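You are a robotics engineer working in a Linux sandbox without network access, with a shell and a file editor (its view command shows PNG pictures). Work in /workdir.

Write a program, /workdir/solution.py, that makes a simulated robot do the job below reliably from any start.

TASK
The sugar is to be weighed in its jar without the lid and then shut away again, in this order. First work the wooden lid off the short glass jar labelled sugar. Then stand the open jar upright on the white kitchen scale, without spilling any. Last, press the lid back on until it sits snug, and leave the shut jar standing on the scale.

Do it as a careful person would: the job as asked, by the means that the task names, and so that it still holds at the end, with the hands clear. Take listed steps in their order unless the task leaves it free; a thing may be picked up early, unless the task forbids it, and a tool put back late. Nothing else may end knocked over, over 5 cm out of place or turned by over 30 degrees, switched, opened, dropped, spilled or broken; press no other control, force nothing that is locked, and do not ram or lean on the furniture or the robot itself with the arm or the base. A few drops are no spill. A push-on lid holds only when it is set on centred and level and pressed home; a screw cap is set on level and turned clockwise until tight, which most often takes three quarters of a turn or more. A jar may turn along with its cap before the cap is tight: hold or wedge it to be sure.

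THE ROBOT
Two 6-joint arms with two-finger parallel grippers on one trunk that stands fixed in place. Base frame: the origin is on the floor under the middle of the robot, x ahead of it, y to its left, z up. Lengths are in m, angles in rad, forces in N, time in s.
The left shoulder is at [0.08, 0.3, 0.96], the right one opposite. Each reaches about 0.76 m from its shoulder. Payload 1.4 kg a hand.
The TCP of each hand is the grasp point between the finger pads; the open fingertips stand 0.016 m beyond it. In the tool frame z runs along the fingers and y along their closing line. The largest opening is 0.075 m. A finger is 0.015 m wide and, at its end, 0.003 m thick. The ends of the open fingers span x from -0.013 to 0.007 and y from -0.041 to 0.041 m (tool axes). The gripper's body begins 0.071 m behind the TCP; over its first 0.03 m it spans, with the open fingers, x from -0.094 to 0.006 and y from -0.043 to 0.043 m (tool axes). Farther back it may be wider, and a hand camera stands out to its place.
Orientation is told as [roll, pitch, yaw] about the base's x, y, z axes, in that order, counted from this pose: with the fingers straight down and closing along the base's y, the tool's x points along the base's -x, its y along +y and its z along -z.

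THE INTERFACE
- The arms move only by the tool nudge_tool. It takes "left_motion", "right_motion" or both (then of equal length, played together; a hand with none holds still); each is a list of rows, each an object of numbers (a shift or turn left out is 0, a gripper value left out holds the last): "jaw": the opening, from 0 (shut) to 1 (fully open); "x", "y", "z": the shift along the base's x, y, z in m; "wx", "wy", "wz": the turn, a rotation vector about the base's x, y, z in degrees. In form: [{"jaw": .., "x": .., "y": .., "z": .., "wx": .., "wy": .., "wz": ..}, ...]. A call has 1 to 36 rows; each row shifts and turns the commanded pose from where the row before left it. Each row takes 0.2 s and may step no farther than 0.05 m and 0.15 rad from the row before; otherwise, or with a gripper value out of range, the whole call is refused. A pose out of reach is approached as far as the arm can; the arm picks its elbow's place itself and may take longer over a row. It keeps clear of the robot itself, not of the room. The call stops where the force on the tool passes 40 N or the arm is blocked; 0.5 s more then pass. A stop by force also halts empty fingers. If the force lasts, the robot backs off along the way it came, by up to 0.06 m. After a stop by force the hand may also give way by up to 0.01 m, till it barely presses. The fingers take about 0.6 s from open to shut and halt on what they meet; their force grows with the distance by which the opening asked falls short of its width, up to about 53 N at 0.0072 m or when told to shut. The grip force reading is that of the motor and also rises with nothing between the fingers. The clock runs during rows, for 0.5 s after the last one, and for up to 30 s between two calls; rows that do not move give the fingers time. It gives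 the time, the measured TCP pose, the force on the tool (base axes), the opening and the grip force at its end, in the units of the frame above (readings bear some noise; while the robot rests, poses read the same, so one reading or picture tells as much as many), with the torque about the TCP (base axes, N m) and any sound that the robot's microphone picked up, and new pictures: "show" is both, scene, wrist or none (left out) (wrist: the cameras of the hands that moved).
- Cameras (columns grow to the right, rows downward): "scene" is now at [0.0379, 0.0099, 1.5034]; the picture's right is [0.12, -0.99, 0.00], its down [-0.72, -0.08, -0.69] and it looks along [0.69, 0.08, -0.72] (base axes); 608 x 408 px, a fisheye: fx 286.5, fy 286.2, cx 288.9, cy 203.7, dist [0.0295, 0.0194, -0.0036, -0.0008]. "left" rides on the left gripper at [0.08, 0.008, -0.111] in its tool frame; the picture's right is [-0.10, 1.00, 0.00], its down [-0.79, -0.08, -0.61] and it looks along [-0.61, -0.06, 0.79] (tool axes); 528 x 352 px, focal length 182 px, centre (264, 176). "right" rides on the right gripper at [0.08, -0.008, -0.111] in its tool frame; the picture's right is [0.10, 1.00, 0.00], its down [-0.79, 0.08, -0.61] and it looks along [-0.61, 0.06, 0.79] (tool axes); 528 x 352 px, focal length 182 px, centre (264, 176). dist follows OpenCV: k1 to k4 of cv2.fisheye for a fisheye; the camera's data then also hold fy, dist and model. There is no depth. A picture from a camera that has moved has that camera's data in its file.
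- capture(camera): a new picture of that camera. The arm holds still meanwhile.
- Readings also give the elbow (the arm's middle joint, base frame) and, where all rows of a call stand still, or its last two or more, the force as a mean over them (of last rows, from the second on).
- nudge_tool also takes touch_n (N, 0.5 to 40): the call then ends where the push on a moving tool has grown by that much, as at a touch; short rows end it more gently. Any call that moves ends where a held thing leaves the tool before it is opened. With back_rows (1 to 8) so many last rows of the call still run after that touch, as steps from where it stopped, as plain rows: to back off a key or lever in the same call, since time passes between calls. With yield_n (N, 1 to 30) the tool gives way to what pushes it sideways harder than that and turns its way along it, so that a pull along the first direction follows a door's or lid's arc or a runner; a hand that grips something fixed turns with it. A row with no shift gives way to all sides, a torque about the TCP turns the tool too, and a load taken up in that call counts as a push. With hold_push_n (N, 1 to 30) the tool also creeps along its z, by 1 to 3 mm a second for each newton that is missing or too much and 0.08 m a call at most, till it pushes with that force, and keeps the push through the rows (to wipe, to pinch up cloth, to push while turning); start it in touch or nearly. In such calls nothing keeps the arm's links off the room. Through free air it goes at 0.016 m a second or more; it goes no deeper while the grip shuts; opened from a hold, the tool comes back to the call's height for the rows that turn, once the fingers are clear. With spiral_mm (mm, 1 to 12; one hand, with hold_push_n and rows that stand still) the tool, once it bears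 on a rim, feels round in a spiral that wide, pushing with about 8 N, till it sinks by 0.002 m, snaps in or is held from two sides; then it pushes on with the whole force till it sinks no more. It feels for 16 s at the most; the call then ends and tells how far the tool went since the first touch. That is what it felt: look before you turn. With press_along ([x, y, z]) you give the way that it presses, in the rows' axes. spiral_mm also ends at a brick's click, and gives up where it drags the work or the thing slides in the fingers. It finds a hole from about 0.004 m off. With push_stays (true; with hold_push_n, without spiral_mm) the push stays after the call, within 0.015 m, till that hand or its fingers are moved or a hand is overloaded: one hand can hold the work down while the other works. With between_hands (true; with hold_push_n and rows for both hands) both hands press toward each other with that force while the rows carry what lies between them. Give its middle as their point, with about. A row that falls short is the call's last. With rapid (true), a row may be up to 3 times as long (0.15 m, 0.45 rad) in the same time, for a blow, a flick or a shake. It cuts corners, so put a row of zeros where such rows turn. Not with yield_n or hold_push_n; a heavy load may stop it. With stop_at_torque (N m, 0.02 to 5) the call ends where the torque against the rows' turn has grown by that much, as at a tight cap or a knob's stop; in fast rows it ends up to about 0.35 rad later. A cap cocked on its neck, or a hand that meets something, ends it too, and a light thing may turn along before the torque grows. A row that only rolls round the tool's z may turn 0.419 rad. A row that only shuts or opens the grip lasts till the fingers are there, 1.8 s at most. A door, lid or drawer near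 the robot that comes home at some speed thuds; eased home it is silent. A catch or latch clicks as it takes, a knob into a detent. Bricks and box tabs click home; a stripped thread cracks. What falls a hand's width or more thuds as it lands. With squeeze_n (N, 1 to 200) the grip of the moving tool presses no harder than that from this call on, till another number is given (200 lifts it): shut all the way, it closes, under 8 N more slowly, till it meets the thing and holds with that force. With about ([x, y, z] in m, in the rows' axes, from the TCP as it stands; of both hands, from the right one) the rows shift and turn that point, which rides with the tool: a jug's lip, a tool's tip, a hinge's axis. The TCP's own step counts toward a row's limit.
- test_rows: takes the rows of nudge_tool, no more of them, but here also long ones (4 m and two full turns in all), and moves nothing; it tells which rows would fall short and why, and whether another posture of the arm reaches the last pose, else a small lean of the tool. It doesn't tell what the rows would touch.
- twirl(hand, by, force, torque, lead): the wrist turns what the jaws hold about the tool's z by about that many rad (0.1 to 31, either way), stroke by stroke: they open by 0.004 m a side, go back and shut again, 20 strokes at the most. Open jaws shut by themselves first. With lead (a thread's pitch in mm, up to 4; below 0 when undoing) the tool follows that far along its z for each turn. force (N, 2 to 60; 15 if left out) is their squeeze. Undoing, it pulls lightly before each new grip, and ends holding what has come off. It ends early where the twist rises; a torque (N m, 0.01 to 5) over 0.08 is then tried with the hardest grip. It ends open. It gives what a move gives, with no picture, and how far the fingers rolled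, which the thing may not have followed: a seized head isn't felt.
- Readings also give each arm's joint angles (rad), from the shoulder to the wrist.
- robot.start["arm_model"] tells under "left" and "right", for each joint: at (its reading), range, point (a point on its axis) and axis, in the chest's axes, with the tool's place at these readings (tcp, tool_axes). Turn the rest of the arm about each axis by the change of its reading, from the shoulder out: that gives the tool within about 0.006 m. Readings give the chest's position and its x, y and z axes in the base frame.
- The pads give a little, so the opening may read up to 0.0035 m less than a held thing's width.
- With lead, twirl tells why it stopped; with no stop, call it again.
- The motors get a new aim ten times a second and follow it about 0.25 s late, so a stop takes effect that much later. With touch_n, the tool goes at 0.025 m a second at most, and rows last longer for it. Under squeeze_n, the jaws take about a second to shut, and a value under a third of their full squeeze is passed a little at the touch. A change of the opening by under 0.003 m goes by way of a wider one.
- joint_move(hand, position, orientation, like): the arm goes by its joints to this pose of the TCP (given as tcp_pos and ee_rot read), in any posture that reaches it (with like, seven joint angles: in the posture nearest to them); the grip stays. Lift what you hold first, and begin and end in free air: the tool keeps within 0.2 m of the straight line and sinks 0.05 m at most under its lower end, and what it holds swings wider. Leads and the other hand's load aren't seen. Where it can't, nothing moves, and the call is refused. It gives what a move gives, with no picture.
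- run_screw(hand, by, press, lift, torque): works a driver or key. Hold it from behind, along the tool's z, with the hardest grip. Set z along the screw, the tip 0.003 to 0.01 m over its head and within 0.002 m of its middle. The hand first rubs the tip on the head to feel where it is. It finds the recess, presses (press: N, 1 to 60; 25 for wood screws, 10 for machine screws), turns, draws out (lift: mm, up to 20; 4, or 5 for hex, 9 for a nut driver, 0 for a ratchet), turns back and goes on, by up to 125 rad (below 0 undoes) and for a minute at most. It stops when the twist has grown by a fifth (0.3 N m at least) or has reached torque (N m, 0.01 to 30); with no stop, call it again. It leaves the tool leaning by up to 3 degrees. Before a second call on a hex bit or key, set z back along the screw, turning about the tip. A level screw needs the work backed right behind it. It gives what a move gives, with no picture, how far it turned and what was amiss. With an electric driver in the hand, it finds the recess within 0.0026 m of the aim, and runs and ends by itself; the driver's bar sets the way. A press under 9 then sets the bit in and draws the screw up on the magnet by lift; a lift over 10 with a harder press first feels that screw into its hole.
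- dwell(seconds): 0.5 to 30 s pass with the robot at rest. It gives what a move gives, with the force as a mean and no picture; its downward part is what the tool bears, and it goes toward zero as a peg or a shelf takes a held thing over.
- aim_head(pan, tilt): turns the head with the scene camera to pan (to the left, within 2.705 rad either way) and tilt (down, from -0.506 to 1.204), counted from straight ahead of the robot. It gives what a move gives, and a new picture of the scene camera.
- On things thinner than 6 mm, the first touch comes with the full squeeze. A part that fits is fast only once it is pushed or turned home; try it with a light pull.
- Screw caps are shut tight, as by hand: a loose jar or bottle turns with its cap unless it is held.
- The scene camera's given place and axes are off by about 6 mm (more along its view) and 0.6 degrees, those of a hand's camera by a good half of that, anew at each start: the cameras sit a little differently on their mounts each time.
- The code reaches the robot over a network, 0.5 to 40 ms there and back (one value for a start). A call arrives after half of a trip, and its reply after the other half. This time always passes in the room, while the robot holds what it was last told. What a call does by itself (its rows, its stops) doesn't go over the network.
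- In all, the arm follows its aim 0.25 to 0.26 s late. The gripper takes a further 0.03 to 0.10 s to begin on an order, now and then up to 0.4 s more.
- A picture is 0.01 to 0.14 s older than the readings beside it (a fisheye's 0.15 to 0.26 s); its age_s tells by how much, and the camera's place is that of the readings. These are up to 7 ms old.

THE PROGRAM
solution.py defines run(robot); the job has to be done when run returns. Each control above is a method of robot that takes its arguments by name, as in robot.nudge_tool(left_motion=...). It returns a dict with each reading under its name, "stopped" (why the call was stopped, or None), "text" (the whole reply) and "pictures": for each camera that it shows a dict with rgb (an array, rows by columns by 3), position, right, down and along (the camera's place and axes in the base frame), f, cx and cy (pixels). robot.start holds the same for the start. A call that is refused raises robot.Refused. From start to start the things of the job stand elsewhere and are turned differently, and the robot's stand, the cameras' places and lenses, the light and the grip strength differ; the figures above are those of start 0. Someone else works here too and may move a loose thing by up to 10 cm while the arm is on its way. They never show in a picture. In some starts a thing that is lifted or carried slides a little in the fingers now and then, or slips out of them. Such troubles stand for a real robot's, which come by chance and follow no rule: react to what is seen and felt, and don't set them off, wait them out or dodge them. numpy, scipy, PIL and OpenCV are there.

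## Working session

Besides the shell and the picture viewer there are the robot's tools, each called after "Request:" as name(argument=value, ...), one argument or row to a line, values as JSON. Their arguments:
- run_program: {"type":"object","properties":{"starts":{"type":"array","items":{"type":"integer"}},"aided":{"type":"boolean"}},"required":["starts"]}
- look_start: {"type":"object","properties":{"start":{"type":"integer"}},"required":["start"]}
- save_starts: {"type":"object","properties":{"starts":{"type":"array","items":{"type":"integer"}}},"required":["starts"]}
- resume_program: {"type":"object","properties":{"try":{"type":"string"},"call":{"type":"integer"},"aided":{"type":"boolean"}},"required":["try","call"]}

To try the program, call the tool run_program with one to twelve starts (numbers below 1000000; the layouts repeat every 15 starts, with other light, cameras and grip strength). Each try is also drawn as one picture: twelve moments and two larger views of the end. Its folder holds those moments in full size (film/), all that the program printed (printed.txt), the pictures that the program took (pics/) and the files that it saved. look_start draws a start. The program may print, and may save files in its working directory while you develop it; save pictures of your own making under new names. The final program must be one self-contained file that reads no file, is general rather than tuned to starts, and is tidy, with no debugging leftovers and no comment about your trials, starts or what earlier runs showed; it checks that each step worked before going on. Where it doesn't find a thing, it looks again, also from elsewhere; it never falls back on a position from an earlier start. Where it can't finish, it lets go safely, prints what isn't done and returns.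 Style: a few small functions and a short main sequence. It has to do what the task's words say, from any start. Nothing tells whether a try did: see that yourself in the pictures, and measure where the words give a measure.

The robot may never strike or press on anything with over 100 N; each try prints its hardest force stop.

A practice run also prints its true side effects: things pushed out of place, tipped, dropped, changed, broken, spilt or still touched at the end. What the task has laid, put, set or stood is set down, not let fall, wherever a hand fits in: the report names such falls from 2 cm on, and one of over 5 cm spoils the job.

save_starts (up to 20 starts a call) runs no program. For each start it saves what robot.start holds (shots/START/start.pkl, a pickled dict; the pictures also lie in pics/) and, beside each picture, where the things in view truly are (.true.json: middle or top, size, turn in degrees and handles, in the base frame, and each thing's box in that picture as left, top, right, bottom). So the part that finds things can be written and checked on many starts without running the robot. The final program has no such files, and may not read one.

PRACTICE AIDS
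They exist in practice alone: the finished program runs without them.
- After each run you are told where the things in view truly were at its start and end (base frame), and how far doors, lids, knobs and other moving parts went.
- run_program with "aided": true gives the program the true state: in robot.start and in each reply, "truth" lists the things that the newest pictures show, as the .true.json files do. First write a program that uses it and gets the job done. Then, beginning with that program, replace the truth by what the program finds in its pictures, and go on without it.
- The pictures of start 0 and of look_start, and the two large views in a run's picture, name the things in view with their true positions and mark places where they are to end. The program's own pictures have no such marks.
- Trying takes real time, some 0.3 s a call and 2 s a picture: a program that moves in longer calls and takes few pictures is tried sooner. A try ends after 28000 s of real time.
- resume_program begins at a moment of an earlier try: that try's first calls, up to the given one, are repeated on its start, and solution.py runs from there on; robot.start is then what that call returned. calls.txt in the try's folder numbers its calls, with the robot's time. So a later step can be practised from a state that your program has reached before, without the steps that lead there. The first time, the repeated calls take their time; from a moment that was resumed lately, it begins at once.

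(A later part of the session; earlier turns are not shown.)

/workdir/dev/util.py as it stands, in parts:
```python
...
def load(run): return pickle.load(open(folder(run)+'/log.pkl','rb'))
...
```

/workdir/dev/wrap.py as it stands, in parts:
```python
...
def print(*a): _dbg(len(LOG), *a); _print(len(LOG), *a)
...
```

```bash
cd /workdir/dev; wc -l sol.py wrap.py; cat sol.py
```

```text
  475 sol.py
   44 wrap.py
  519 total
"""Open the sugar jar, stand it on the kitchen scale and press its lid back on."""
import cv2
import numpy as np
from scipy.ndimage import gaussian_filter1d
from scipy.spatial.transform import Rotation as Rot

UP = np.array([0, 0, 1.0])
DOWNWARD = np.diag([-1.0, 1, -1])
WRIST = np.array([0.0445, 0, 0.24])
STIFFNESS = np.array([80, 80, 80, 80, 10, 10, 10.0])
FINGER = np.array([[-33.5, 0, -24], [-21, 0, -4], [-5.1, 0, 16], [6, 0, 16], [6, 2.6, 16],
                   [6, 7.4, -10.7], [6, 15.5, -30], [6, 23, -48]]) / 1000
COUNTER, SLAB = 0.88, 0.03
SCALE = np.array([0.17, 0.22, 0.018])
PAN_OFFSET = 0.018
GLASS = np.array([[36, 8], [36, 80], [34.5, 85], [28.5, 91], [28.5, 107]]) / 1000
LID = np.array([[35.5, 97], [35.5, 115.5], [34, 117]]) / 1000
LID_HEIGHT = 0.107
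WEIGHT = 3.6
SHORT = 0.007
GRIP_HEIGHT = 0.065
ROW = ("x", "y", "z", "wx", "wy", "wz")
CELL = 0.002


class Trouble(Exception):
    pass


def heading(az):
    return np.array([np.cos(np.radians(az)), np.sin(np.radians(az)), 0])


def facing(az, lean):
    return Rot.from_euler("ZY", [az, -lean], degrees=True).as_matrix() @ DOWNWARD


def stance(foot, az, lean, height, back=SHORT):
    return foot + height * UP - back * heading(az), facing(az, lean)


def between(start, end):
    return np.r_[end[0] - start[0], Rot.from_matrix(end[1] @ start[1].T).as_rotvec()]


def axes(pic):
    return np.stack([pic["right"], pic["down"], pic["along"]], 1)


def project(pic, points):
    c = (points - pic["position"]) @ axes(pic)
    if "dist" in pic:
        r = np.hypot(c[..., 0], c[..., 1]) + 1e-9
        t = np.arctan2(r, c[..., 2])
        s = t * np.polyval(np.r_[pic["dist"][::-1], 1], t * t) / r
    else:
        s = 1 / np.maximum(c[..., 2], 1e-3)
    return c[..., :2] * s[..., None] * [pic["f"], pic.get("fy", pic["f"])] + [pic["cx"] - 0.5, pic["cy"] - 0.5]


def sample(image, pixels):
    return cv2.remap(image, pixels.astype("f4"), None, cv2.INTER_LINEAR, borderMode=cv2.BORDER_REPLICATE)


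def top_view(pic, z):
    x, y = np.meshgrid(np.arange(0.35, 0.9, CELL), np.arange(-0.5, 0.5, CELL), indexing="ij")
    places = np.stack([x, y, np.full_like(x, z)], -1)
    return np.log(cv2.GaussianBlur(sample(pic["rgb"].astype("f4"), project(pic, places)), (0, 0), 1) + 6), places


def spot_jar(pic):
    view, places = top_view(pic, COUNTER + LID_HEIGHT + 0.003)
    view -= np.median(view[(np.abs(places[..., 0] - 0.65) < 0.1) & (np.abs(places[..., 1]) < 0.3)], axis=0)
    wood = (np.interp(view[..., 0] - view[..., 1], [0.05, 0.14, 0.36, 0.5], [0, 1, 1, 0])
            * np.interp(np.abs(view.mean(2) + 0.1), [0.4, 0.7], [1, 0]))
    radius = np.hypot(*np.mgrid[-30:31, -30:31]) * CELL
    disc, ring = radius <= 0.034, np.abs(radius - 0.05) <= 0.006
    score = cv2.filter2D(wood, -1, disc / disc.sum() - ring / ring.sum())
    if score.max() > 0.6:
        return np.r_[places.reshape(-1, 3)[score.argmax(), :2], COUNTER]


def spot_scale(pic):
    view, places = top_view(pic, COUNTER + SCALE[2])
    grey = view.min(2)
    dark, white = np.percentile(grey[places[..., 0] > 0.55], [40, 97])
    mask = cv2.morphologyEx((grey > white - 0.35 * (white - dark)).astype("u1"), cv2.MORPH_OPEN, np.ones((5, 5)))
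    for contour in cv2.findContours(mask, cv2.RETR_LIST, cv2.CHAIN_APPROX_NONE)[0]:
        (u, v), size, angle = cv2.minAreaRect(contour)
        if np.allclose(np.sort(size) * CELL, SCALE[:2], rtol=0.12) and cv2.contourArea(contour) > 0.9 * np.prod(size):
            along = heading(90 - angle if size[0] > size[1] else -angle)
            return places[0, 0] + [v * CELL, u * CELL, 0], along * np.sign(along[1])


def spot_edge(pic):
    view, places = top_view(pic, COUNTER - SLAB)
    fall = -gaussian_filter1d(view.mean(2), 1.5, axis=0, order=1)[:, np.abs(places[0, :, 1]) < 0.25]
    return places[np.percentile(fall, 35, axis=1).argmax(), 0, 0]


def room_turn(pic):
    grey = cv2.resize(cv2.cvtColor(pic["rgb"], cv2.COLOR_RGB2GRAY), None, fx=2, fy=2, interpolation=cv2.INTER_CUBIC)
    grey = np.clip(grey * (150 / np.percentile(grey, 75)), 0, 255).astype("u1")
    ends = cv2.createLineSegmentDetector().detect(grey)[0].reshape(-1, 2, 2) / 2 + 0.25
    middle, length = ends.mean(1), np.linalg.norm(ends[:, 0] - ends[:, 1], axis=1)
    keep = (length > 10) & ((np.abs(middle[:, 0] - pic["cx"]) > 150) | (middle[:, 1] < 135))
    rays = np.insert((ends[keep] - [pic["cx"], pic["cy"]]) / pic["f"], 2, 1, axis=2) @ axes(pic).T
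    planes = np.cross(rays[:, 0], rays[:, 1])
    planes /= np.linalg.norm(planes, axis=1, keepdims=True)
    spread = 0.004 + 0.25 / length[keep]
    turns = Rot.from_rotvec(np.radians(np.mgrid[-9:9:13j, -9:9:13j, -9:9:13j].reshape(3, -1).T)).as_matrix()
    votes = np.sqrt(length[keep]) * np.exp(-0.5 * (np.abs(turns @ planes.T).min(1) / (spread + 0.01)) ** 2)
    turn = turns[votes.sum(1).argmax()]
    for slack in [2] * 5 + [1] * 10:
        turned = planes @ turn.T
        axis = np.eye(3)[np.abs(turned).argmin(1)]
        miss, slope = (turned * axis).sum(1), np.cross(turned, axis)
        weighted = slope.T / (spread * (1 + (miss / (spread * slack)) ** 2)) ** 2
        turn = Rot.from_rotvec(-np.linalg.solve(weighted @ slope + 100 * np.eye(3), weighted @ miss)).as_matrix() @ turn
    return turn


def trace(pic, corners):
    steps = np.diff(project(pic, corners), axis=0)
    length = np.linalg.norm(steps, axis=1) + 1e-9
    run = np.r_[0, np.cumsum(length)]
    marks = np.arange(1, run[-1], 2)
    points = np.stack([np.interp(marks, run, c) for c in corners.T], 1)
    return points, (steps[:, ::-1] * [1, -1] / length[:, None])[np.searchsorted(run, marks) - 1]


def lid_outline(pic, foot):
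    points = foot + np.array([r * heading(az) + z * UP for r, z in LID for az in np.arange(0, 360, 7.5)])
    hull = cv2.convexHull(project(pic, points).astype("f4"), returnPoints=False)[:, 0]
    return trace(pic, points[np.r_[hull, hull[0]]])


def glass_outline(pic, foot):
    eye = pic["position"] - foot
    near, sides = np.degrees(np.arctan2(eye[1], eye[0])), np.degrees(np.arccos(GLASS[:, 0] / np.hypot(*eye[:2])))
    rim = np.linspace(-sides[-1], sides[-1] - 360 * (eye[2] > GLASS[-1, 1]), 14)[1:-1]
    profile = np.r_[GLASS, [GLASS[-1]] * len(rim), GLASS[::-1]]
    turns = near + np.r_[-sides, rim, sides[::-1]]
    return trace(pic, foot + np.array([r * heading(az) + z * UP for (r, z), az in zip(profile, turns)]))


def fit(pic, outline, place, image, reaches):
    for reach in reaches:
        points, normals = outline(pic, place)
        pixels = project(pic, points)
        seen = ((pixels > 3) & (pixels < np.array(image.shape[1::-1]) - 4)).all(1)
        if seen.sum() < 20:
            return place, 0
        points, normals, pixels = points[seen], normals[seen], pixels[seen]
        across = np.arange(-reach - 3, reach + 3.01, 0.25)
        rise = gaussian_filter1d(sample(image, pixels[:, None] + across[:, None] * normals[:, None]), 3, axis=1, order=1)
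        rise = np.maximum(rise, 0) if rise.ndim == 2 else np.linalg.norm(rise, axis=2)
        rise *= np.exp(-0.25 * (across / reach) ** 2) * (np.abs(across) <= reach)
        miss = offset = across[rise.argmax(1)]
        strength = np.minimum(rise.max(1) / (np.percentile(rise.max(1), 60) + 1e-9), 1)
        slope = np.stack([((project(pic, points + 1e-4 * e) - pixels) * normals).sum(1) / 1e-4 for e in np.eye(3)], 1)
        for slack in (reach, reach / 2, reach / 3, max(reach / 4, 0.5)):
            weighted = slope.T * strength / (1 + (miss / slack) ** 2)
            shift = np.linalg.solve(weighted @ slope + 1e3 * np.eye(3), weighted @ offset)
            miss = offset - slope @ shift
        place = place + shift
    return place, np.mean((np.abs(miss) < 0.8) & (strength > 0.2))


def seek(pic, outline, guess, span, likeness):
    ray = guess + LID_HEIGHT * UP - pic["position"]
    step = 2 * (ray @ pic["along"]) / pic["f"]
    ray /= np.linalg.norm(ray)
    side = np.cross(UP, ray) / np.hypot(*ray[:2])
    shifts = (np.mgrid[-span:span:step, -span:span:3 * step].reshape(2, -1).T @ [side, ray])[:, None]
    found = []
    for rise in np.arange(-min(span, 0.03), min(span, 0.03), step):
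        place = guess + rise * np.cross(ray, side)
        points, normals = outline(pic, place)
        few = np.linspace(0, len(points) - 1, 60).astype(int)
        score = likeness(points[few] + shifts, normals[few]).mean(1)
        found.append((score.max(), place + shifts[score.argmax(), 0]))
    return max(found, key=lambda f: f[0])


def woodness(rgb):
    log = np.log(cv2.GaussianBlur(rgb.astype("f4"), (0, 0), 0.8) + 6)
    log -= np.median((log - log.mean(2, keepdims=True))[log.mean(2) > np.median(log)], axis=0)
    return (np.interp(log[..., 0] - log[..., 1], [0.08, 0.2, 0.55, 0.8], [0, 1, 1, 0])
            * np.interp(log[..., 1] - log[..., 2], [-0.02, 0.08], [0, 1])).astype("f4")


def greenness(rgb):
    image = cv2.GaussianBlur(rgb.astype("f4"), (0, 0), 0.8)
    image /= np.median(image[image.mean(2) > np.median(image)], axis=0)
    return (image[..., 1] - (image[..., 0] + image[..., 2]) / 2) / (image.mean(2) + 0.08)


def find_lid(pic, guess, span):
    root, wood = np.sqrt(pic["rgb"].astype("f4")), woodness(pic["rgb"])
    slopes = [cv2.Sobel(cv2.GaussianBlur(root, (0, 0), 1.3), -1, *k, scale=1 / 8) for k in ((1, 0), (0, 1))]

    def likeness(points, n):
        pixels = project(pic, points)
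        du, dv = (sample(s, pixels) for s in slopes)
        across = np.linalg.norm(du * n[:, :1] + dv * n[:, 1:], axis=2)
        along = np.linalg.norm(du * n[:, 1:] - dv * n[:, :1], axis=2)
        inside = sample(wood, 0.7 * pixels + 0.3 * pixels.mean(1, keepdims=True))
        return np.maximum(across - along, 0) / (across + 0.2) + 0.4 * inside

    score, foot = seek(pic, lid_outline, guess, span, likeness)
    foot, share = fit(pic, lid_outline, foot, root, (3, 2, 2, 1.5))
    return foot, score, share


def find_glass(pic, guess, span):
    green = greenness(pic["rgb"])

    def likeness(points, normals):
        pixels = project(pic, points)
        return np.tanh((sample(green, pixels - 2 * normals) - sample(green, pixels + 2 * normals)) / 0.03)

    score, foot = seek(pic, glass_outline, guess, span, likeness)
    foot, share = fit(pic, glass_outline, foot, -green, (3, 2, 2, 1.5))
    return foot, score, share


class Hand:
    def __init__(self, robot, name, readings):
        self.robot, self.name, self.readings = robot, name, readings
        self.turn, self.force, self.held = np.eye(3), 0, 0
        self.aim = place, rot = self.read()
        edge = FINGER + [0, self.gap() / 2, 0]

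        def outline(pic, tip):
            return map(np.concatenate, zip(*(trace(pic, tip + e @ rot.T) for e in (edge, edge[::-1] * [1, -1, 1]))))

        pic = readings["pictures"][name]
        seen, _ = fit(pic, outline, place, np.sqrt(pic["rgb"].astype("f4").mean(2)), (10, 8, 6, 4, 3, 2, 2))
        self.mount = (place - seen) @ rot

    def gap(self):
        return self.readings[self.name + "_finger_gap"]

    def read(self):
        rot = Rot.from_euler("xyz", self.readings[self.name + "_ee_rot"]).as_matrix() @ DOWNWARD
        return np.array(self.readings[self.name + "_tcp_pos"]), rot

    def pose(self):
        place, rot = self.read()
        return place + (self.turn @ rot - rot) @ WRIST, self.turn @ rot

    def chain(self, angles):
        model, rot, shift, lines = self.readings["arm_model"][self.name], np.eye(3), np.zeros(3), []
        for angle, point, axis in zip(angles - model["at"], np.array(model["point"]), np.array(model["axis"])):
            lines.append((rot @ point + shift, rot @ axis))
            turn = Rot.from_rotvec(axis * angle).as_matrix()
            shift, rot = shift + rot @ (point - turn @ point), rot @ turn
        tcp = rot @ model["tcp"] + shift
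        return (tcp, rot), np.array([np.cross(axis, tcp - point)[2] for point, axis in lines])

    def lead(self, force):
        angles = np.array(self.readings[self.name + "_joint angles"])
        pose, levers = self.chain(angles)
        return between(pose, self.chain(angles + force * levers / STIFFNESS)[0])

    def play(self, motions, **options):
        rows = [m if isinstance(m, dict) else dict(zip(ROW, np.r_[m[:3], np.degrees(m[3:])])) for m in motions]
        reply = self.robot.nudge_tool(**{self.name + "_motion": rows}, **options)
        self.readings.update(reply, sounds=self.readings["sounds"] + str(reply.get("heard")))
        if reply["stopped"] or "out of reach" in reply["text"]:
            self.aim, self.force = self.read(), 0
        if reply["stopped"]:
            raise Trouble(reply["stopped"])
        if self.gap() < self.held - 0.002:
            raise Trouble(f"the {self.name} hand lost its hold")

    def shift(self, motion, step=0.02):
        count = int(min(35, 1 + max(np.linalg.norm(motion[:3]) / step, np.linalg.norm(motion[3:]) / 0.12)))
        self.play([motion / count] * count)

    def go(self, place, rot, force=None, step=0.02, mend=False):
        rot, force = self.turn.T @ rot, self.force if force is None else force
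        aim = place - (self.turn @ rot - rot) @ WRIST, rot
        motion = between(self.read() if mend else self.aim, aim) + self.lead(force) - self.lead(self.force)
        self.aim, self.force = aim, force
        self.shift(motion, step)

    def reach(self, place, rot, within=0.001, tries=8, **options):
        self.go(place, rot, **options)
        for _ in range(tries):
            if np.linalg.norm(between(self.pose(), (place, rot)) * [1, 1, 0.5, 0.05, 0.05, 0.05]) < within:
                break
            self.go(place, rot, mend=True)

    def bear(self, force):
        motion, self.force = self.lead(force) - self.lead(self.force), force
        self.shift(motion, 0.01)

    def press(self, force):
        self.play(np.diff([self.lead(-force * f) for f in np.r_[0:1:9j, 1, 1:0:8j]], axis=0))

    def grip(self):
        self.play([{"jaw": 0}, {}, {}])
        if not 0.064 < self.gap() < 0.0735:
            raise Trouble(f"the {self.name} hand found nothing to grip")
        self.held = self.gap()

    def release(self):
        self.held = 0
        self.bear(0)
        self.play([{"jaw": 1}, {}, {}])

    def back_off(self):
        self.release()
        place, rot = self.pose()
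        self.go(place - 0.07 * rot[:, 2] * [1, 1, 0] + 0.01 * UP, rot)

    def look(self):
        self.play([{}], show="wrist")
        pic, (place, rot) = self.readings["pictures"][self.name], self.read()
        self.turn = room_turn(pic)
        position = self.pose()[0] + self.turn @ (pic["position"] - place + rot @ self.mount)
        return dict(pic, position=position, **{k: self.turn @ pic[k] for k in ("right", "down", "along")})

    def rest(self):
        self.go(np.array([0.36, 0.36 if self.name == "left" else -0.36, 1.07]), facing(0, 25), step=0.035)


def survey(robot, spot, what):
    for pan, tilt in ((0, 0.85), (0.35, 0.7), (-0.35, 1.0)):
        found = spot(robot.aim_head(pan=pan, tilt=tilt)["pictures"]["scene"])
        if found is not None:
            return found
    raise Trouble(f"{what} is not to be seen")


def close_in(hand, find, foot, az, lean, height, span=0.045):
    for back, rise in ((0.065, 0.012), (0.03, 0), (SHORT, 0)):
        foot, score, share = find(hand.look(), foot, span)
        if score < 0.3 or share < 0.45:
            raise Trouble("the jar is not where it was")
        hand.reach(*stance(foot, az, lean, height + rise, back), within=0.001 + rise / 4)
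        span = 0.02 if rise else 0.01
    hand.look()
    hand.grip()
    return foot


def carry(left, find, lean, stops):
    """Take the gripped jar through stops, each a place for its foot and a bearing, and let go at the last."""
    for start, end in zip(stops, stops[1:]):
        for *foot, az in np.linspace(start, end, 2 + int(np.linalg.norm((end - start)[:3]) / 0.02))[1:]:
            place, rot = stance(np.array(foot), az, lean, GRIP_HEIGHT)
            left.go(place, rot, force=WEIGHT, step=0.01, mend=True)
            if left.pose()[0][2] > place[2] + 0.018:
                raise Trouble("the jar slipped")
        if end is not stops[-1]:
            left.reach(place, rot, within=0.003, tries=3)
            find(left.look(), np.array(foot), 0.015)
    left.release()
    left.reach(place + 0.002 * UP, rot, within=0.002)


def lay_out(robot, left):
    seen, _ = survey(robot, spot_scale, "the scale")
    edge = survey(robot, spot_edge, "the counter's edge")
    left.go(seen + [-0.19, 0.12, 0.17], facing(-25, 45), step=0.035)
    middle, along = spot_scale(left.look())
    bench = np.array([edge + middle[0] - seen[0] + 0.05, middle[1] + SCALE[1] / 2 + 0.06, COUNTER])
    return middle - seen, bench, middle + PAN_OFFSET * along


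def fetch(robot, left, bias, bench):
    left.rest()
    foot = survey(robot, spot_jar, "the jar") + bias
    az = np.degrees(np.arctan2(foot[1] - 0.3, foot[0] - 0.06))
    left.go(*stance(foot, az, 68, 0.18, 0.12), step=0.035)
    x, y, z = close_in(left, find_lid, foot, az, 68, GRIP_HEIGHT)
    carry(left, find_lid, 68, list(np.array([[x, y, z, az], [x, y, z + 0.012, az], [x, max(y, bench[1]), z + 0.012, az],
                                             [*bench[:2], z + 0.012, -40], [*bench[:2], z - 0.002, -40]])))
    return find_lid(left.look(), np.r_[bench[:2], z], 0.015)[0]


def open_jar(left, right, bench):
    for lean, height in ((80, 0.05), (90, 0.035), (90, 0.022)):
        left.reach(*stance(bench, -40, lean, height), within=0.0015, step=0.01)
    left.grip()
    left.bear(-3)
    left.readings["sounds"] = ""
    right.go(*stance(bench, 70, 78, 0.18, 0.12), step=0.035)
    foot = close_in(right, find_lid, bench, 70, 78, LID_HEIGHT + 0.002)
    place, rot = stance(foot, 70, 78, LID_HEIGHT + 0.002)
    for rock in range(14):
        if "pop" in left.readings["sounds"]:
            break
        right.go(place, rot @ Rot.from_euler("z", rock / 2 * (-1) ** rock, degrees=True).as_matrix(), force=2 + rock / 4)
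    else:
        raise Trouble("the lid does not come off")
    right.go(*stance(foot, 70, 78, LID_HEIGHT + 0.04), force=0, step=0.01)
    find_lid(right.look(), foot + 0.038 * UP, 0.015)
    right.go(*stance(foot + [-0.01, -0.12, 0], 50, 78, LID_HEIGHT + 0.04))
    right.go(*stance(foot + [0.05, -0.33, 0], 10, 78, LID_HEIGHT + 0.04))
    left.release()
    return foot - bench


def weigh(robot, left, foot, pan):
    left.go(*stance(foot, -40, 90, 0.03, 0.065))
    left.go(*stance(foot, -40, 80, GRIP_HEIGHT + 0.012, 0.065))
    spot_scale(robot.aim_head(pan=0, tilt=0.85)["pictures"]["scene"])
    x, y, z = close_in(left, find_glass, foot, -40, 80, GRIP_HEIGHT, 0.02)
    place = np.r_[(pan - 0.012 * heading(-28))[:2], z + SCALE[2]]
    carry(left, find_glass, 80, list(np.array([[x, y, z, -40], [x, y, place[2] + 0.012, -40],
                                               [*place + 0.012 * UP, -28], [*place - 0.002 * UP, -28]])))
    left.go(*stance(place, -28, 80, 0.07, 0.07))
    left.go(*stance(place, -50, 78, 0.15, 0.1))
    return find_glass(left.look(), place, 0.02)[0]


def shut_jar(left, right, place, foot):
    right.go(*stance(foot, 35, 78, LID_HEIGHT + 0.045, 0.07))
    foot = find_glass(right.look(), foot, 0.03)[0]
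    right.readings["sounds"] = ""
    for attempt in range(4):
        right.reach(*stance(foot, 35, 78, LID_HEIGHT + 0.027), within=0.002)
        for _ in range(3):
            pic, side = right.look(), left.look()
            foot, place = find_glass(pic, foot, 0.01)[0], find_glass(side, place, 0.01)[0]
            lid = find_lid(pic, right.pose()[0] + SHORT * heading(35) - LID_HEIGHT * UP, 0.01)[0]
            other = find_lid(side, place + lid - foot, 0.008)[0]
            across = np.array([np.cross(UP, foot - pic["position"]), np.cross(UP, place - side["position"]), UP])
            miss = np.linalg.solve(across, (across * [foot - lid, place - other, foot - lid]).sum(1))
            seat = right.pose()[0] + miss
            if np.linalg.norm(miss[:2]) < 0.001:
                break
            right.reach(seat + 0.025 * UP, facing(35, 78))
        for height in (0.014, 0.007, 0):
            right.reach(seat + height * UP, facing(35, 78), tries=2, step=0.004)
        right.look()
        for force in (8, 11, 14, 17):
            right.press(force)
            if "snap" in right.readings["sounds"]:
                right.look()
                right.back_off()
                find_lid(right.look(), foot, 0.02)
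                left.look()
                return
    raise Trouble("the lid does not go on")


def run(robot):
    readings = dict(robot.start, sounds="")
    left, right = Hand(robot, "left", readings), Hand(robot, "right", readings)
    try:
        left.rest()
        right.rest()
        bias, bench, pan = lay_out(robot, left)
        for attempt in range(4):
            try:
                bench = fetch(robot, left, bias, bench)
                break
            except Trouble as trouble:
                print("Again:", trouble)
                left.back_off()
        offset = open_jar(left, right, bench)
        place = weigh(robot, left, bench, pan)
        shut_jar(left, right, place, place + offset)
        print("Done.")
    except Trouble as trouble:
        print("Not finished:", trouble)
        left.held = right.held = 0
        robot.aim_head(pan=0, tilt=0.85)
        left.look()
        right.look()
```

```bash
cd /workdir/dev; cat wrap.py; cat util.py; cat show.py; cat xhead.py; ls /workdir /workdir/runs
```

```text
import pickle, sys, traceback
np.set_printoptions(precision=1, suppress=True, linewidth=200)
LOG = []; FINDS = []
_out = open('debug.txt', 'w'); _print = print
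def _dbg(*a): _print(*a, file=_out, flush=True)
def print(*a): _dbg(len(LOG), *a); _print(len(LOG), *a)
def _truth(r, name):
    return ([o for o in r.get('truth') or [] if o['name'] == name] or [None])[0]
def _where():
    return '/'.join(f.name for f in traceback.extract_stack() if f.filename == __file__ and f.name[0] != '_' and f.name not in ('run', 'call', 'play', 'shift'))
class _Rec:
    def __init__(s, robot): s.robot = robot; s.start = robot.start; s.Refused = robot.Refused
    def __getattr__(s, k):
        def call(**kw):
            r = getattr(s.robot, k)(**kw); LOG.append(dict(r, args=(k, kw), n=len(LOG) + 1, where=_where()))
            extra = [l for l in r['text'].split('\n') if 'joints allow' not in l and not l.startswith(('left_', 'right_', 'chest', 'head', 'time', 'stops so far'))]
            if extra or r['stopped']: _dbg('   !!', len(LOG), _where(), r['stopped'], extra)
            return r
        return call
_look = Hand.look
def _look2(s):
    pic = _look(s); r = LOG[-1]; pos, rot = s.pose(); pic['n'] = len(LOG)
    r['view'] = dict(pic, rgb=None, hand=s.name, tcp=pos, rot=rot); z = rot[:, 2]
    _dbg(len(LOG), _where(), s.name, 't %.0f' % r['time'], pos * 1e3, 'az %.0f th %.1f roll %.1f' % (np.degrees(np.arctan2(z[1], z[0])), np.degrees(np.arccos(-z[2])), np.degrees(rot[2, 1])),
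          'turn', np.degrees(Rot.from_matrix(s.turn).as_rotvec()), 'gap', s.gap(),
          [(n, np.array(o['centre']) * 1e3 - [0, 0, h], o['tilt']) for n, nm, h in (('jar', 'sugar jar', 54), ('lid', 'sugar jar lid', 107)) for o in [_truth(r, nm)] if o])
    return pic
Hand.look = _look2
def _logged(name):
    f = globals()[name]
    def _g(pic, *a):
        out = f(pic, *a); FINDS.append((name, pic.get('n', len(LOG)), a, out))
        show = lambda o: o * 1e3 if isinstance(o, np.ndarray) else o if o is None else round(float(o), 3)
        _dbg('      ', name, *[show(o) for o in (out if isinstance(out, tuple) else [out])])
        return out
    globals()[name] = _g
for _n in [n for n in globals() if n.startswith(('find_', 'spot_'))]: _logged(_n)
_run = run
def run(robot):
    try: _run(_Rec(robot))
    finally:
        pickle.dump(robot.start, open('start.pkl', 'wb')); pickle.dump(LOG, open('log.pkl', 'wb')); pickle.dump(FINDS, open('finds.pkl', 'wb'))
from sol import *
import glob, pickle
np.set_printoptions(precision=1,suppress=True,linewidth=220)
def folder(run): return glob.glob('/workdir/runs/'+run)[0]
def load(run): return pickle.load(open(folder(run)+'/log.pkl','rb'))
def finds(run): return pickle.load(open(folder(run)+'/finds.pkl','rb'))
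def truth(r,name): return ([o for o in r.get('truth') or [] if o['name']==name] or [None])[0]
def views(run):
    out={}
    for i,r in enumerate(load(run),1):
        if 'view' in r: out[r.get('n',i)]=dict(r['view'],rgb=r['pictures'][r['view']['hand']]['rgb'],truth=r.get('truth'),r=r)
    return out
def crop(pic,uv,size=300,margin=0.65,gamma=0.7,pts=None,res=None,lines=(),label=None):
    im=pic['rgb'][...,::-1]; m=(uv.min(0)+uv.max(0))/2; r=max(np.ptp(uv,axis=0))*margin; s=size/2/r
    k=1 if 'dist' in pic else -1
    M=np.array([[k*s,0,size/2-k*s*m[0]],[0,k*s,size/2-k*s*m[1]]])
    t=cv2.warpAffine(im,M,(size,size),flags=cv2.INTER_CUBIC); t=(255*(t/255.)**gamma).astype('u1')
    if pts is not None:
        for i,p in enumerate(pts): cv2.circle(t,tuple((M@[*p,1]).round().astype(int)),1,(0,255,0) if res is None or abs(res[i])<.8 else (0,0,255),-1 if size<400 else 0)
    for l in lines: cv2.polylines(t,[(np.c_[l,np.ones(len(l))]@M.T).round().astype('i4')],False,(0,255,255),1)
    if label: cv2.putText(t,str(label),(3,13),0,.45,(0,255,255))
    return t
def whole(pic,label=None,size=(528,352)):
    t=cv2.resize(np.ascontiguousarray(pic['rgb'][::(1 if 'dist' in pic else -1),::(1 if 'dist' in pic else -1),::-1]),size); t=(255*(t/255.)**0.75).astype('u1')
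    if label: cv2.putText(t,str(label),(3,13),0,.45,(0,255,255))
    return t
def grid(ts,cols,out='/workdir/view/s.png'):
    ts=list(ts)
    while len(ts)%cols: ts.append(np.zeros_like(ts[0]))
    cv2.imwrite(out,np.vstack([np.hstack(ts[i:i+cols]) for i in range(0,len(ts),cols)]))
def trail(run,a,b):
    log=load(run); cmd={}
    for r in log:
        k,kw=r['args']
        for h in ('left','right'):
            if h+'_tcp_pos' not in r: continue
            p=np.array(r[h+'_tcp_pos']); A=Rot.from_euler('xyz',r[h+'_ee_rot'])
            if h not in cmd:
                S=pickle.load(open('/workdir/shots/0/start.pkl','rb')); cmd[h]=[np.array([0.397,0.3 if h=='left' else -0.3,0.887]),Rot.identity()]
            rows=kw.get(h+'_motion')
            if not rows: continue
            d=np.zeros(6)
            for w in rows:
                v=np.array([w.get(c,0) for c in ('x','y','z','wx','wy','wz')]); d+=v
                cmd[h]=[cmd[h][0]+v[:3],Rot.from_rotvec(v[3:],degrees=True)*cmd[h][1]]
            if a<=r['n']<=b:
                z=(A.as_matrix()@DOWNWARD)[:,2]
                print(r['n'],r.get('where','')[-22:],h[0],len(rows),'d',d[:3]*1e3,d[3:],'at',p*1e3,'th %.1f'%np.degrees(np.arccos(-z[2])),'lead',(cmd[h][0]-p)*1e3,np.degrees((cmd[h][1]*A.inv()).as_rotvec()),'F',np.array(r[h+'_contact_force']),r[h+'_finger_gap'],r[h+'_grip_force'],r.get('heard') or '',(r['stopped'] or '')[:60])
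            if r['stopped'] or 'reach' in r['text']: cmd[h]=[p,A]
if __name__=='__main__':
    import sys; trail(sys.argv[1],int(sys.argv[2]),int(sys.argv[3]))
from util import *
import sys
def tiles(run,sel,size=300):
    V=views(run); ts=[]
    for name,n,a,out in finds(run):
        if name.startswith('find') and sel(name,n,V[n]):
            v=V[n]; P,_=(lid_outline if name=='find_lid' else glass_outline)(v,out[0]); uv=project(v,P)
            ts.append(crop(v,uv,size,pts=uv[::2],label='%s %d %s %.2f %.2f'%(run[-2:],n,v['hand'][0],*out[1:3])))
    return ts
if __name__=='__main__':
    ts=[]
    for run in sys.argv[1].split(','):
        ns=eval(sys.argv[2]); ts+=tiles(run,lambda name,n,v:n in ns,int(sys.argv[3]))
    grid(ts,int(sys.argv[4]))

def _hands(robot):
    S=pickle.load(open('/workdir/shots/0/start.pkl','rb'))
    readings=dict(robot.start,sounds='',arm_model=S['arm_model']); out=[]
    for n in ('left','right'):
        h=Hand.__new__(Hand); h.robot,h.name,h.readings=robot,n,readings
        h.turn,h.force,h.holding,h.mount=np.eye(3),0,False,np.zeros(3); h.aim=h.read(); out.append(h)
    return out
def _say(h,tag):
    p,A=h.read(); z=A[:,2]
    print(tag,len(LOG),h.name,p*1e3,'th %.1f roll %.1f'%(np.degrees(np.arccos(-z[2])),np.degrees(A[2,1])),'F',np.array(h.readings[h.name+'_contact_force']),'T',h.readings[h.name+'_ft_torque'],h.gap())
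/workdir:
__pycache__
dev
pics
runs
shots
solution.py
start0
view

/workdir/runs:
002_start7
003_start7
004_start7
006_start7
007_start7
008_start7
009_start11
009_start4
010_start4
011_start4
012_start4
013_start4
014_start0
014_start1
014_start2
014_start3
014_start5
014_start6
015_start0
016_start5
017_start0
018_start1
019_start1
020_start0
020_start1
020_start13
020_start2
020_start3
020_start5
020_start6
020_start8
021_start0
021_start1
021_start10
021_start12
021_start13
021_start14
021_start2
021_start3
021_start5
021_start9
```

```bash
cd /workdir/dev; cat ../runs/021_start0/debug.txt | cut -c1-260; python util.py 021_start0 85 98
```

```text
       spot_scale [ 559. -180.  898.] [  -0. 1000.   -0.]
       spot_edge 0.466
6 lay_out left t 10 [ 370.7  -60.3 1070.7] az -26 th 45.9 roll 0.7 turn [-0.1 -1.4 -1.6] gap 0.075 [('jar', array([513.,  -2., 880.]), 0), ('lid', array([513.,  -2., 880.]), 0)]
       spot_scale [ 588. -177.  898.] [  -0. 1000.   -0.]
       spot_jar [500.  -4. 880.]
10 fetch/close_in left t 18 [ 431.8   67.7 1065.4] az -32 th 68.6 roll 0.5 turn [ 0.6 -2.3 -1.2] gap 0.075 [('jar', array([513.,  -2., 880.]), 0), ('lid', array([513.,  -2., 880.]), 0)]
       find_lid [526.9  -5.4 876.5] 0.809 0.923
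12 fetch/close_in left t 21 [473.7  31.8 958.8] az -32 th 68.5 roll 0.2 turn [ 0.6 -2.5 -1.1] gap 0.075 [('jar', array([513.,  -2., 880.]), 0), ('lid', array([513.,  -2., 880.]), 0)]
       find_lid [529.7  -7.9 880.8] 0.977 1.0
17 fetch/close_in left t 25 [503.7   8.  944.5] az -33 th 67.6 roll 0.0 turn [ 0.6 -2.4 -1.2] gap 0.075 [('jar', array([513.,  -2., 880.]), 0), ('lid', array([513.,  -2., 880.]), 0)]
       find_lid [528.1  -7.6 881.1] 0.94 1.0
20 fetch/close_in left t 27 [521.8  -4.6 945.8] az -33 th 67.8 roll -0.0 turn [ 0.7 -2.3 -1.4] gap 0.075 [('jar', array([513.,  -2., 880.]), 0), ('lid', array([513.,  -2., 880.]), 0)]
25 fetch/carry left t 33 [522.   -4.1 954.2] az -33 th 67.3 roll -0.1 turn [ 0.8 -2.1 -1.4] gap 0.071 [('jar', array([512.,  -3., 888.]), 1), ('lid', array([512.,  -4., 888.]), 1)]
       find_lid [526.8  -7.3 888.8] 0.675 0.78
28 fetch/carry left t 35 [522.2  -3.5 957.2] az -33 th 67.5 roll 0.1 turn [ 0.9 -1.9 -1.5] gap 0.071 [('jar', array([513.,  -2., 891.]), 0), ('lid', array([513.,  -2., 891.]), 0)]
       find_lid [527.   -6.6 892.1] 0.673 0.78
32 fetch/carry left t 39 [538.2  -3.2 956.3] az -41 th 68.0 roll -0.2 turn [ 0.9 -2.  -1.5] gap 0.071 [('jar', array([529.,  -3., 891.]), 0), ('lid', array([529.,  -3., 891.]), 0)]
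       find_lid [542.6  -6.8 891.3] 0.668 0.78
37 fetch left t 44 [541.   -1.9 945.3] az -40 th 67.7 roll 0.2 turn [ 0.6 -2.6 -1.5] gap 0.075 [('jar', array([531.,  -2., 880.]), 0), ('lid', array([531.,  -2., 880.]), 0)]
       find_lid [544.9  -5.7 880.3] 0.709 0.82
49 open_jar/close_in right t 57 [ 505.4 -123.7 1056.2] az 69 th 76.7 roll -2.5 turn [-1.8 -2.  -0.2] gap 0.0751 [('jar', array([533.,   0., 880.]), 0), ('lid', array([533.,   0., 880.]), 0)]
       find_lid [533.4   0.7 879. ] 0.911 0.851
51 open_jar/close_in right t 60 [ 511.2  -61.2 1006.3] az 70 th 78.0 roll -0.9 turn [-1.9 -2.1 -0.1] gap 0.0751 [('jar', array([533.,   0., 880.]), 0), ('lid', array([533.,   0., 880.]), 0)]
       find_lid [532.6   0.4 880.1] 0.769 0.9
61 open_jar/close_in right t 67 [521.4 -28.1 987.2] az 70 th 77.7 roll 0.2 turn [-2.  -2.1 -0. ] gap 0.0751 [('jar', array([533.,   0., 880.]), 0), ('lid', array([533.,   0., 880.]), 0)]
       find_lid [532.4  -1.1 880.8] 0.865 0.916
64 open_jar/close_in right t 70 [529.6  -8.3 988.5] az 70 th 77.7 roll 0.1 turn [-2.2 -2.1  0.1] gap 0.0751 [('jar', array([533.,   0., 880.]), 0), ('lid', array([533.,   0., 880.]), 0)]
   !! 68 open_jar/go None ['heard: pop']
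70 open_jar right t 75 [ 532.7   -6.6 1009.7] az 70 th 76.7 roll 1.9 turn [-2.3 -2.   0.1] gap 0.0684 [('jar', array([534.,   1., 880.]), 0), ('lid', array([537.,   2., 901.]), 2)]
       find_lid [534.4  -0.9 900.8] 0.806 0.816
       spot_scale [ 559. -180.  898.] [  -0. 1000.   -0.]
78 weigh/close_in left t 88 [500.3  41.9 948.9] az -38 th 79.1 roll 0.2 turn [ 0.9 -2.9 -0.9] gap 0.0751 [('jar', array([534.,   1., 880.]), 0), ('lid', array([ 578., -323.,  901.]), 3)]
       find_glass [549.7  -5.3 882.5] 0.56 0.805
81 weigh/close_in left t 90 [500.3  38.  956.7] az -40 th 79.3 roll -0.2 turn [ 0.8 -2.7 -1. ] gap 0.0751 [('jar', array([534.,   1., 880.]), 0), ('lid', array([ 578., -323.,  901.]), 3)]
       find_glass [549.2  -6.2 882.1] 0.55 0.754
84 weigh/close_in left t 92 [525.7  13.8 944.7] az -40 th 79.3 roll -0.5 turn [ 0.8 -1.8 -0.7] gap 0.0751 [('jar', array([534.,   1., 880.]), 0), ('lid', array([ 578., -323.,  901.]), 3)]
       find_glass [547.7  -5.7 880.3] 0.438 0.626
89 weigh/close_in left t 96 [543.1  -2.3 948.3] az -40 th 80.8 roll 0.7 turn [ 0.9 -2.9 -1. ] gap 0.0751 [('jar', array([534.,   1., 880.]), 0), ('lid', array([ 579., -323.,  901.]), 3)]
94 weigh/carry left t 102 [541.6  -1.4 969.7] az -40 th 79.0 roll -0.3 turn [ 1.1 -2.4 -1.2] gap 0.0703 [('jar', array([532.,   0., 902.]), 2), ('lid', array([ 579., -324.,  901.]), 3)]
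       find_glass [542.7  -2.5 900.4] 0.417 0.714
   !! 95 weigh/carry/go stopped in row 2 (left hand): the held thing left the tool; the commanded pose is now the measured one ['stopped in row 2 (left hand): the held thing left the tool; the commanded pose is now the measured one']
95 Not finished: stopped in row 2 (left hand): the held thing left the tool; the commanded pose is now the measured one
97  left t 106 [ 554.3  -20.7 1015.1] az -38 th 86.3 roll 1.1 turn [ 0.9 -2.5 -0.7] gap 0.0001 [('jar', array([535.,  -1., 880.]), 0), ('lid', array([ 579., -324.,  901.]), 3)]
98  right t 107 [ 570.5 -328.8 1008.6] az 11 th 74.3 roll 0.4 turn [-2.9  0.9  0.4] gap 0.0684 [('jar', array([535.,  -1., 880.]), 0), ('lid', array([ 579., -324.,  901.]), 3)]
85 eigh/close_in/reach/go l 2 d [ 16.8 -14.9   0.6] [ 0.1 -0.9 -0.3] at [542.4  -1.5 946.8] th 79.8 lead [ 0.5 -2.  -3.4] [-0.3  0.4 -0.2] F [-4.2  3.  -0.1] 0.0751 0.0  
86 eigh/close_in/reach/go l 1 d [-1.1  1.3 -5.2] [ 0.4  0.6 -0.1] at [542.1  -1.  943.3] th 79.3 lead [-0.4 -1.2 -5.1] [-0.2  0.6 -0.3] F [-1.1  0.9  1.6] 0.0751 0.1  
87 eigh/close_in/reach/go l 1 d [-0.8  0.8 -1.7] [ 0.1  0.2 -0.1] at [542.   -1.  942.4] th 79.2 lead [-1.1 -0.4 -5.8] [-0.2  0.6 -0.3] F [-0.2  0.8  1.6] 0.0751 0.0  
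88 eigh/close_in/reach/go l 1 d [-0.7  0.8 -0.8] [ 0.   0.1 -0. ] at [541.5  -0.5 941.8] th 79.2 lead [-1.3 -0.2 -6. ] [-0.1  0.7 -0.4] F [0.4 0.5 1.9] 0.0751 0.1  
89 weigh/close_in/look l 1 d [0. 0. 0.] [0. 0. 0.] at [541.5  -0.5 941.8] th 79.2 lead [-1.3 -0.2 -6. ] [-0.1  0.7 -0.4] F [-0.7  0.8  1.9] 0.0751 0.0  
90 weigh/close_in/grip l 3 d [0. 0. 0.] [0. 0. 0.] at [541.6  -0.3 941.8] th 79.2 lead [-1.4 -0.4 -6. ] [-0.1  0.8 -0.5] F [-0.1 -0.5  1.8] 0.0703 52.8  
91 weigh/carry/go l 6 d [ 7.7 -4.3 52.4] [-3.6 -5.   0.1] at [539.4   0.4 944.7] th 77.9 lead [ 8.4 -5.4 43.5] [-4.1 -5.6 -0.2] F [ 2.  -0.2 -5.6] 0.0703 53.0  
92 weigh/carry/go l 3 d [ 1.1  0.2 24.2] [-0.5 -0.2  0.4] at [540.7   0.5 965.1] th 77.8 lead [ 8.2 -5.3 47.3] [-4.3 -6.2 -0.1] F [-1.5  1.  -7. ] 0.0703 52.9  
93 weigh/carry/reach/go l 1 d [0. 0. 0.] [0. 0. 0.] at [540.8   0.5 965.1] th 77.8 lead [ 8.1 -5.3 47.3] [-4.3 -6.2 -0.1] F [-0.2 -0.8 -5. ] 0.0703 52.8  
94 weigh/carry/look l 1 d [0. 0. 0.] [0. 0. 0.] at [540.8   0.5 965.2] th 77.8 lead [ 8.1 -5.3 47.2] [-4.3 -6.2 -0.1] F [-0.3  0.5 -6.3] 0.0703 52.8  
95 weigh/carry/go l 2 d [  4.4 -18.2   5.3] [-0.3 -1.   1.8] at [ 553.1  -19.6 1009.1] th 84.8 lead [ 0.2 -3.4  8.5] [-1.3 -0.8 -0.5] F [-0.8  0.4 -0.3] 0.0001 41.4  stopped in row 2 (left hand): the held thing left the tool; 
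97 look l 1 d [0. 0. 0.] [0. 0. 0.] at [ 553.1  -19.6 1009.1] th 84.8 lead [0. 0. 0.] [0. 0. 0.] F [-0.1 -0.4  0.2] 0.0001 40.5  
98 look r 1 d [0. 0. 0.] [0. 0. 0.] at [ 572.4 -325.1 1014.1] th 75.7 lead [ 1.1 -1.9  4.6] [ 0.8 -0.2 -0.3] F [0.4 0.1 0.4] 0.0684 52.8  
```

```bash
cd /workdir/dev; ls ../runs/021_start0 ../runs/021_start0/film; python - <<'E'
from util import *
L=load('021_start0')
print(L[94]['text'])
E
```

```text
../runs/021_start0:
calls.txt
debug.txt
film
film.png
finds.pkl
log.pkl
pics
printed.txt
solution.py
start.pkl

../runs/021_start0/film:
00_0s.png
01_6s.png
02_14s.png
03_26s.png
04_37s.png
05_48s.png
06_61s.png
07_72s.png
08_84s.png
09_93s.png
10_104s.png
11_107s.png
time: 104.2
left_tcp_pos: [0.5531, -0.0196, 1.0091]
left_ee_rot: [-0.225, -1.478, -0.424]
left_contact_force: [-0.8, 0.4, -0.3]
left_ft_torque: [0.02, 0.01, -0.02]
left_finger_gap: 0.0001
left_grip_force: 41.4
left_joint angles: [0.545, 0.443, 0.0, 1.881, -0.663, 1.464, 0.01]
left_elbow: [0.1757, 0.23, 1.1968]
right_tcp_pos: [0.5724, -0.3251, 1.0141]
right_ee_rot: [0.215, -1.316, -0.031]
right_contact_force: [0.1, 0.2, 0.5]
right_ft_torque: [-0.03, 0.02, 0.04]
right_finger_gap: 0.0684
right_grip_force: 52.7
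right_joint angles: [-0.152, 0.182, 0.0, 2.049, -0.396, 1.239, -0.031]
right_elbow: [0.1289, -0.3107, 1.2193]
left joints allow a turn about the tool's z of: [1.92, -1.92]
chest position: [-0.0001, 0.0, 0.9599]
chest axes: [[1.0, 0.0, 0.0], [0.0, 1.0, 0.0], [0.0, 0.0, 1.0]]
head pan, tilt: [0.0, 0.852]
stopped in row 2 (left hand): the held thing left the tool; the commanded pose is now the measured one
```

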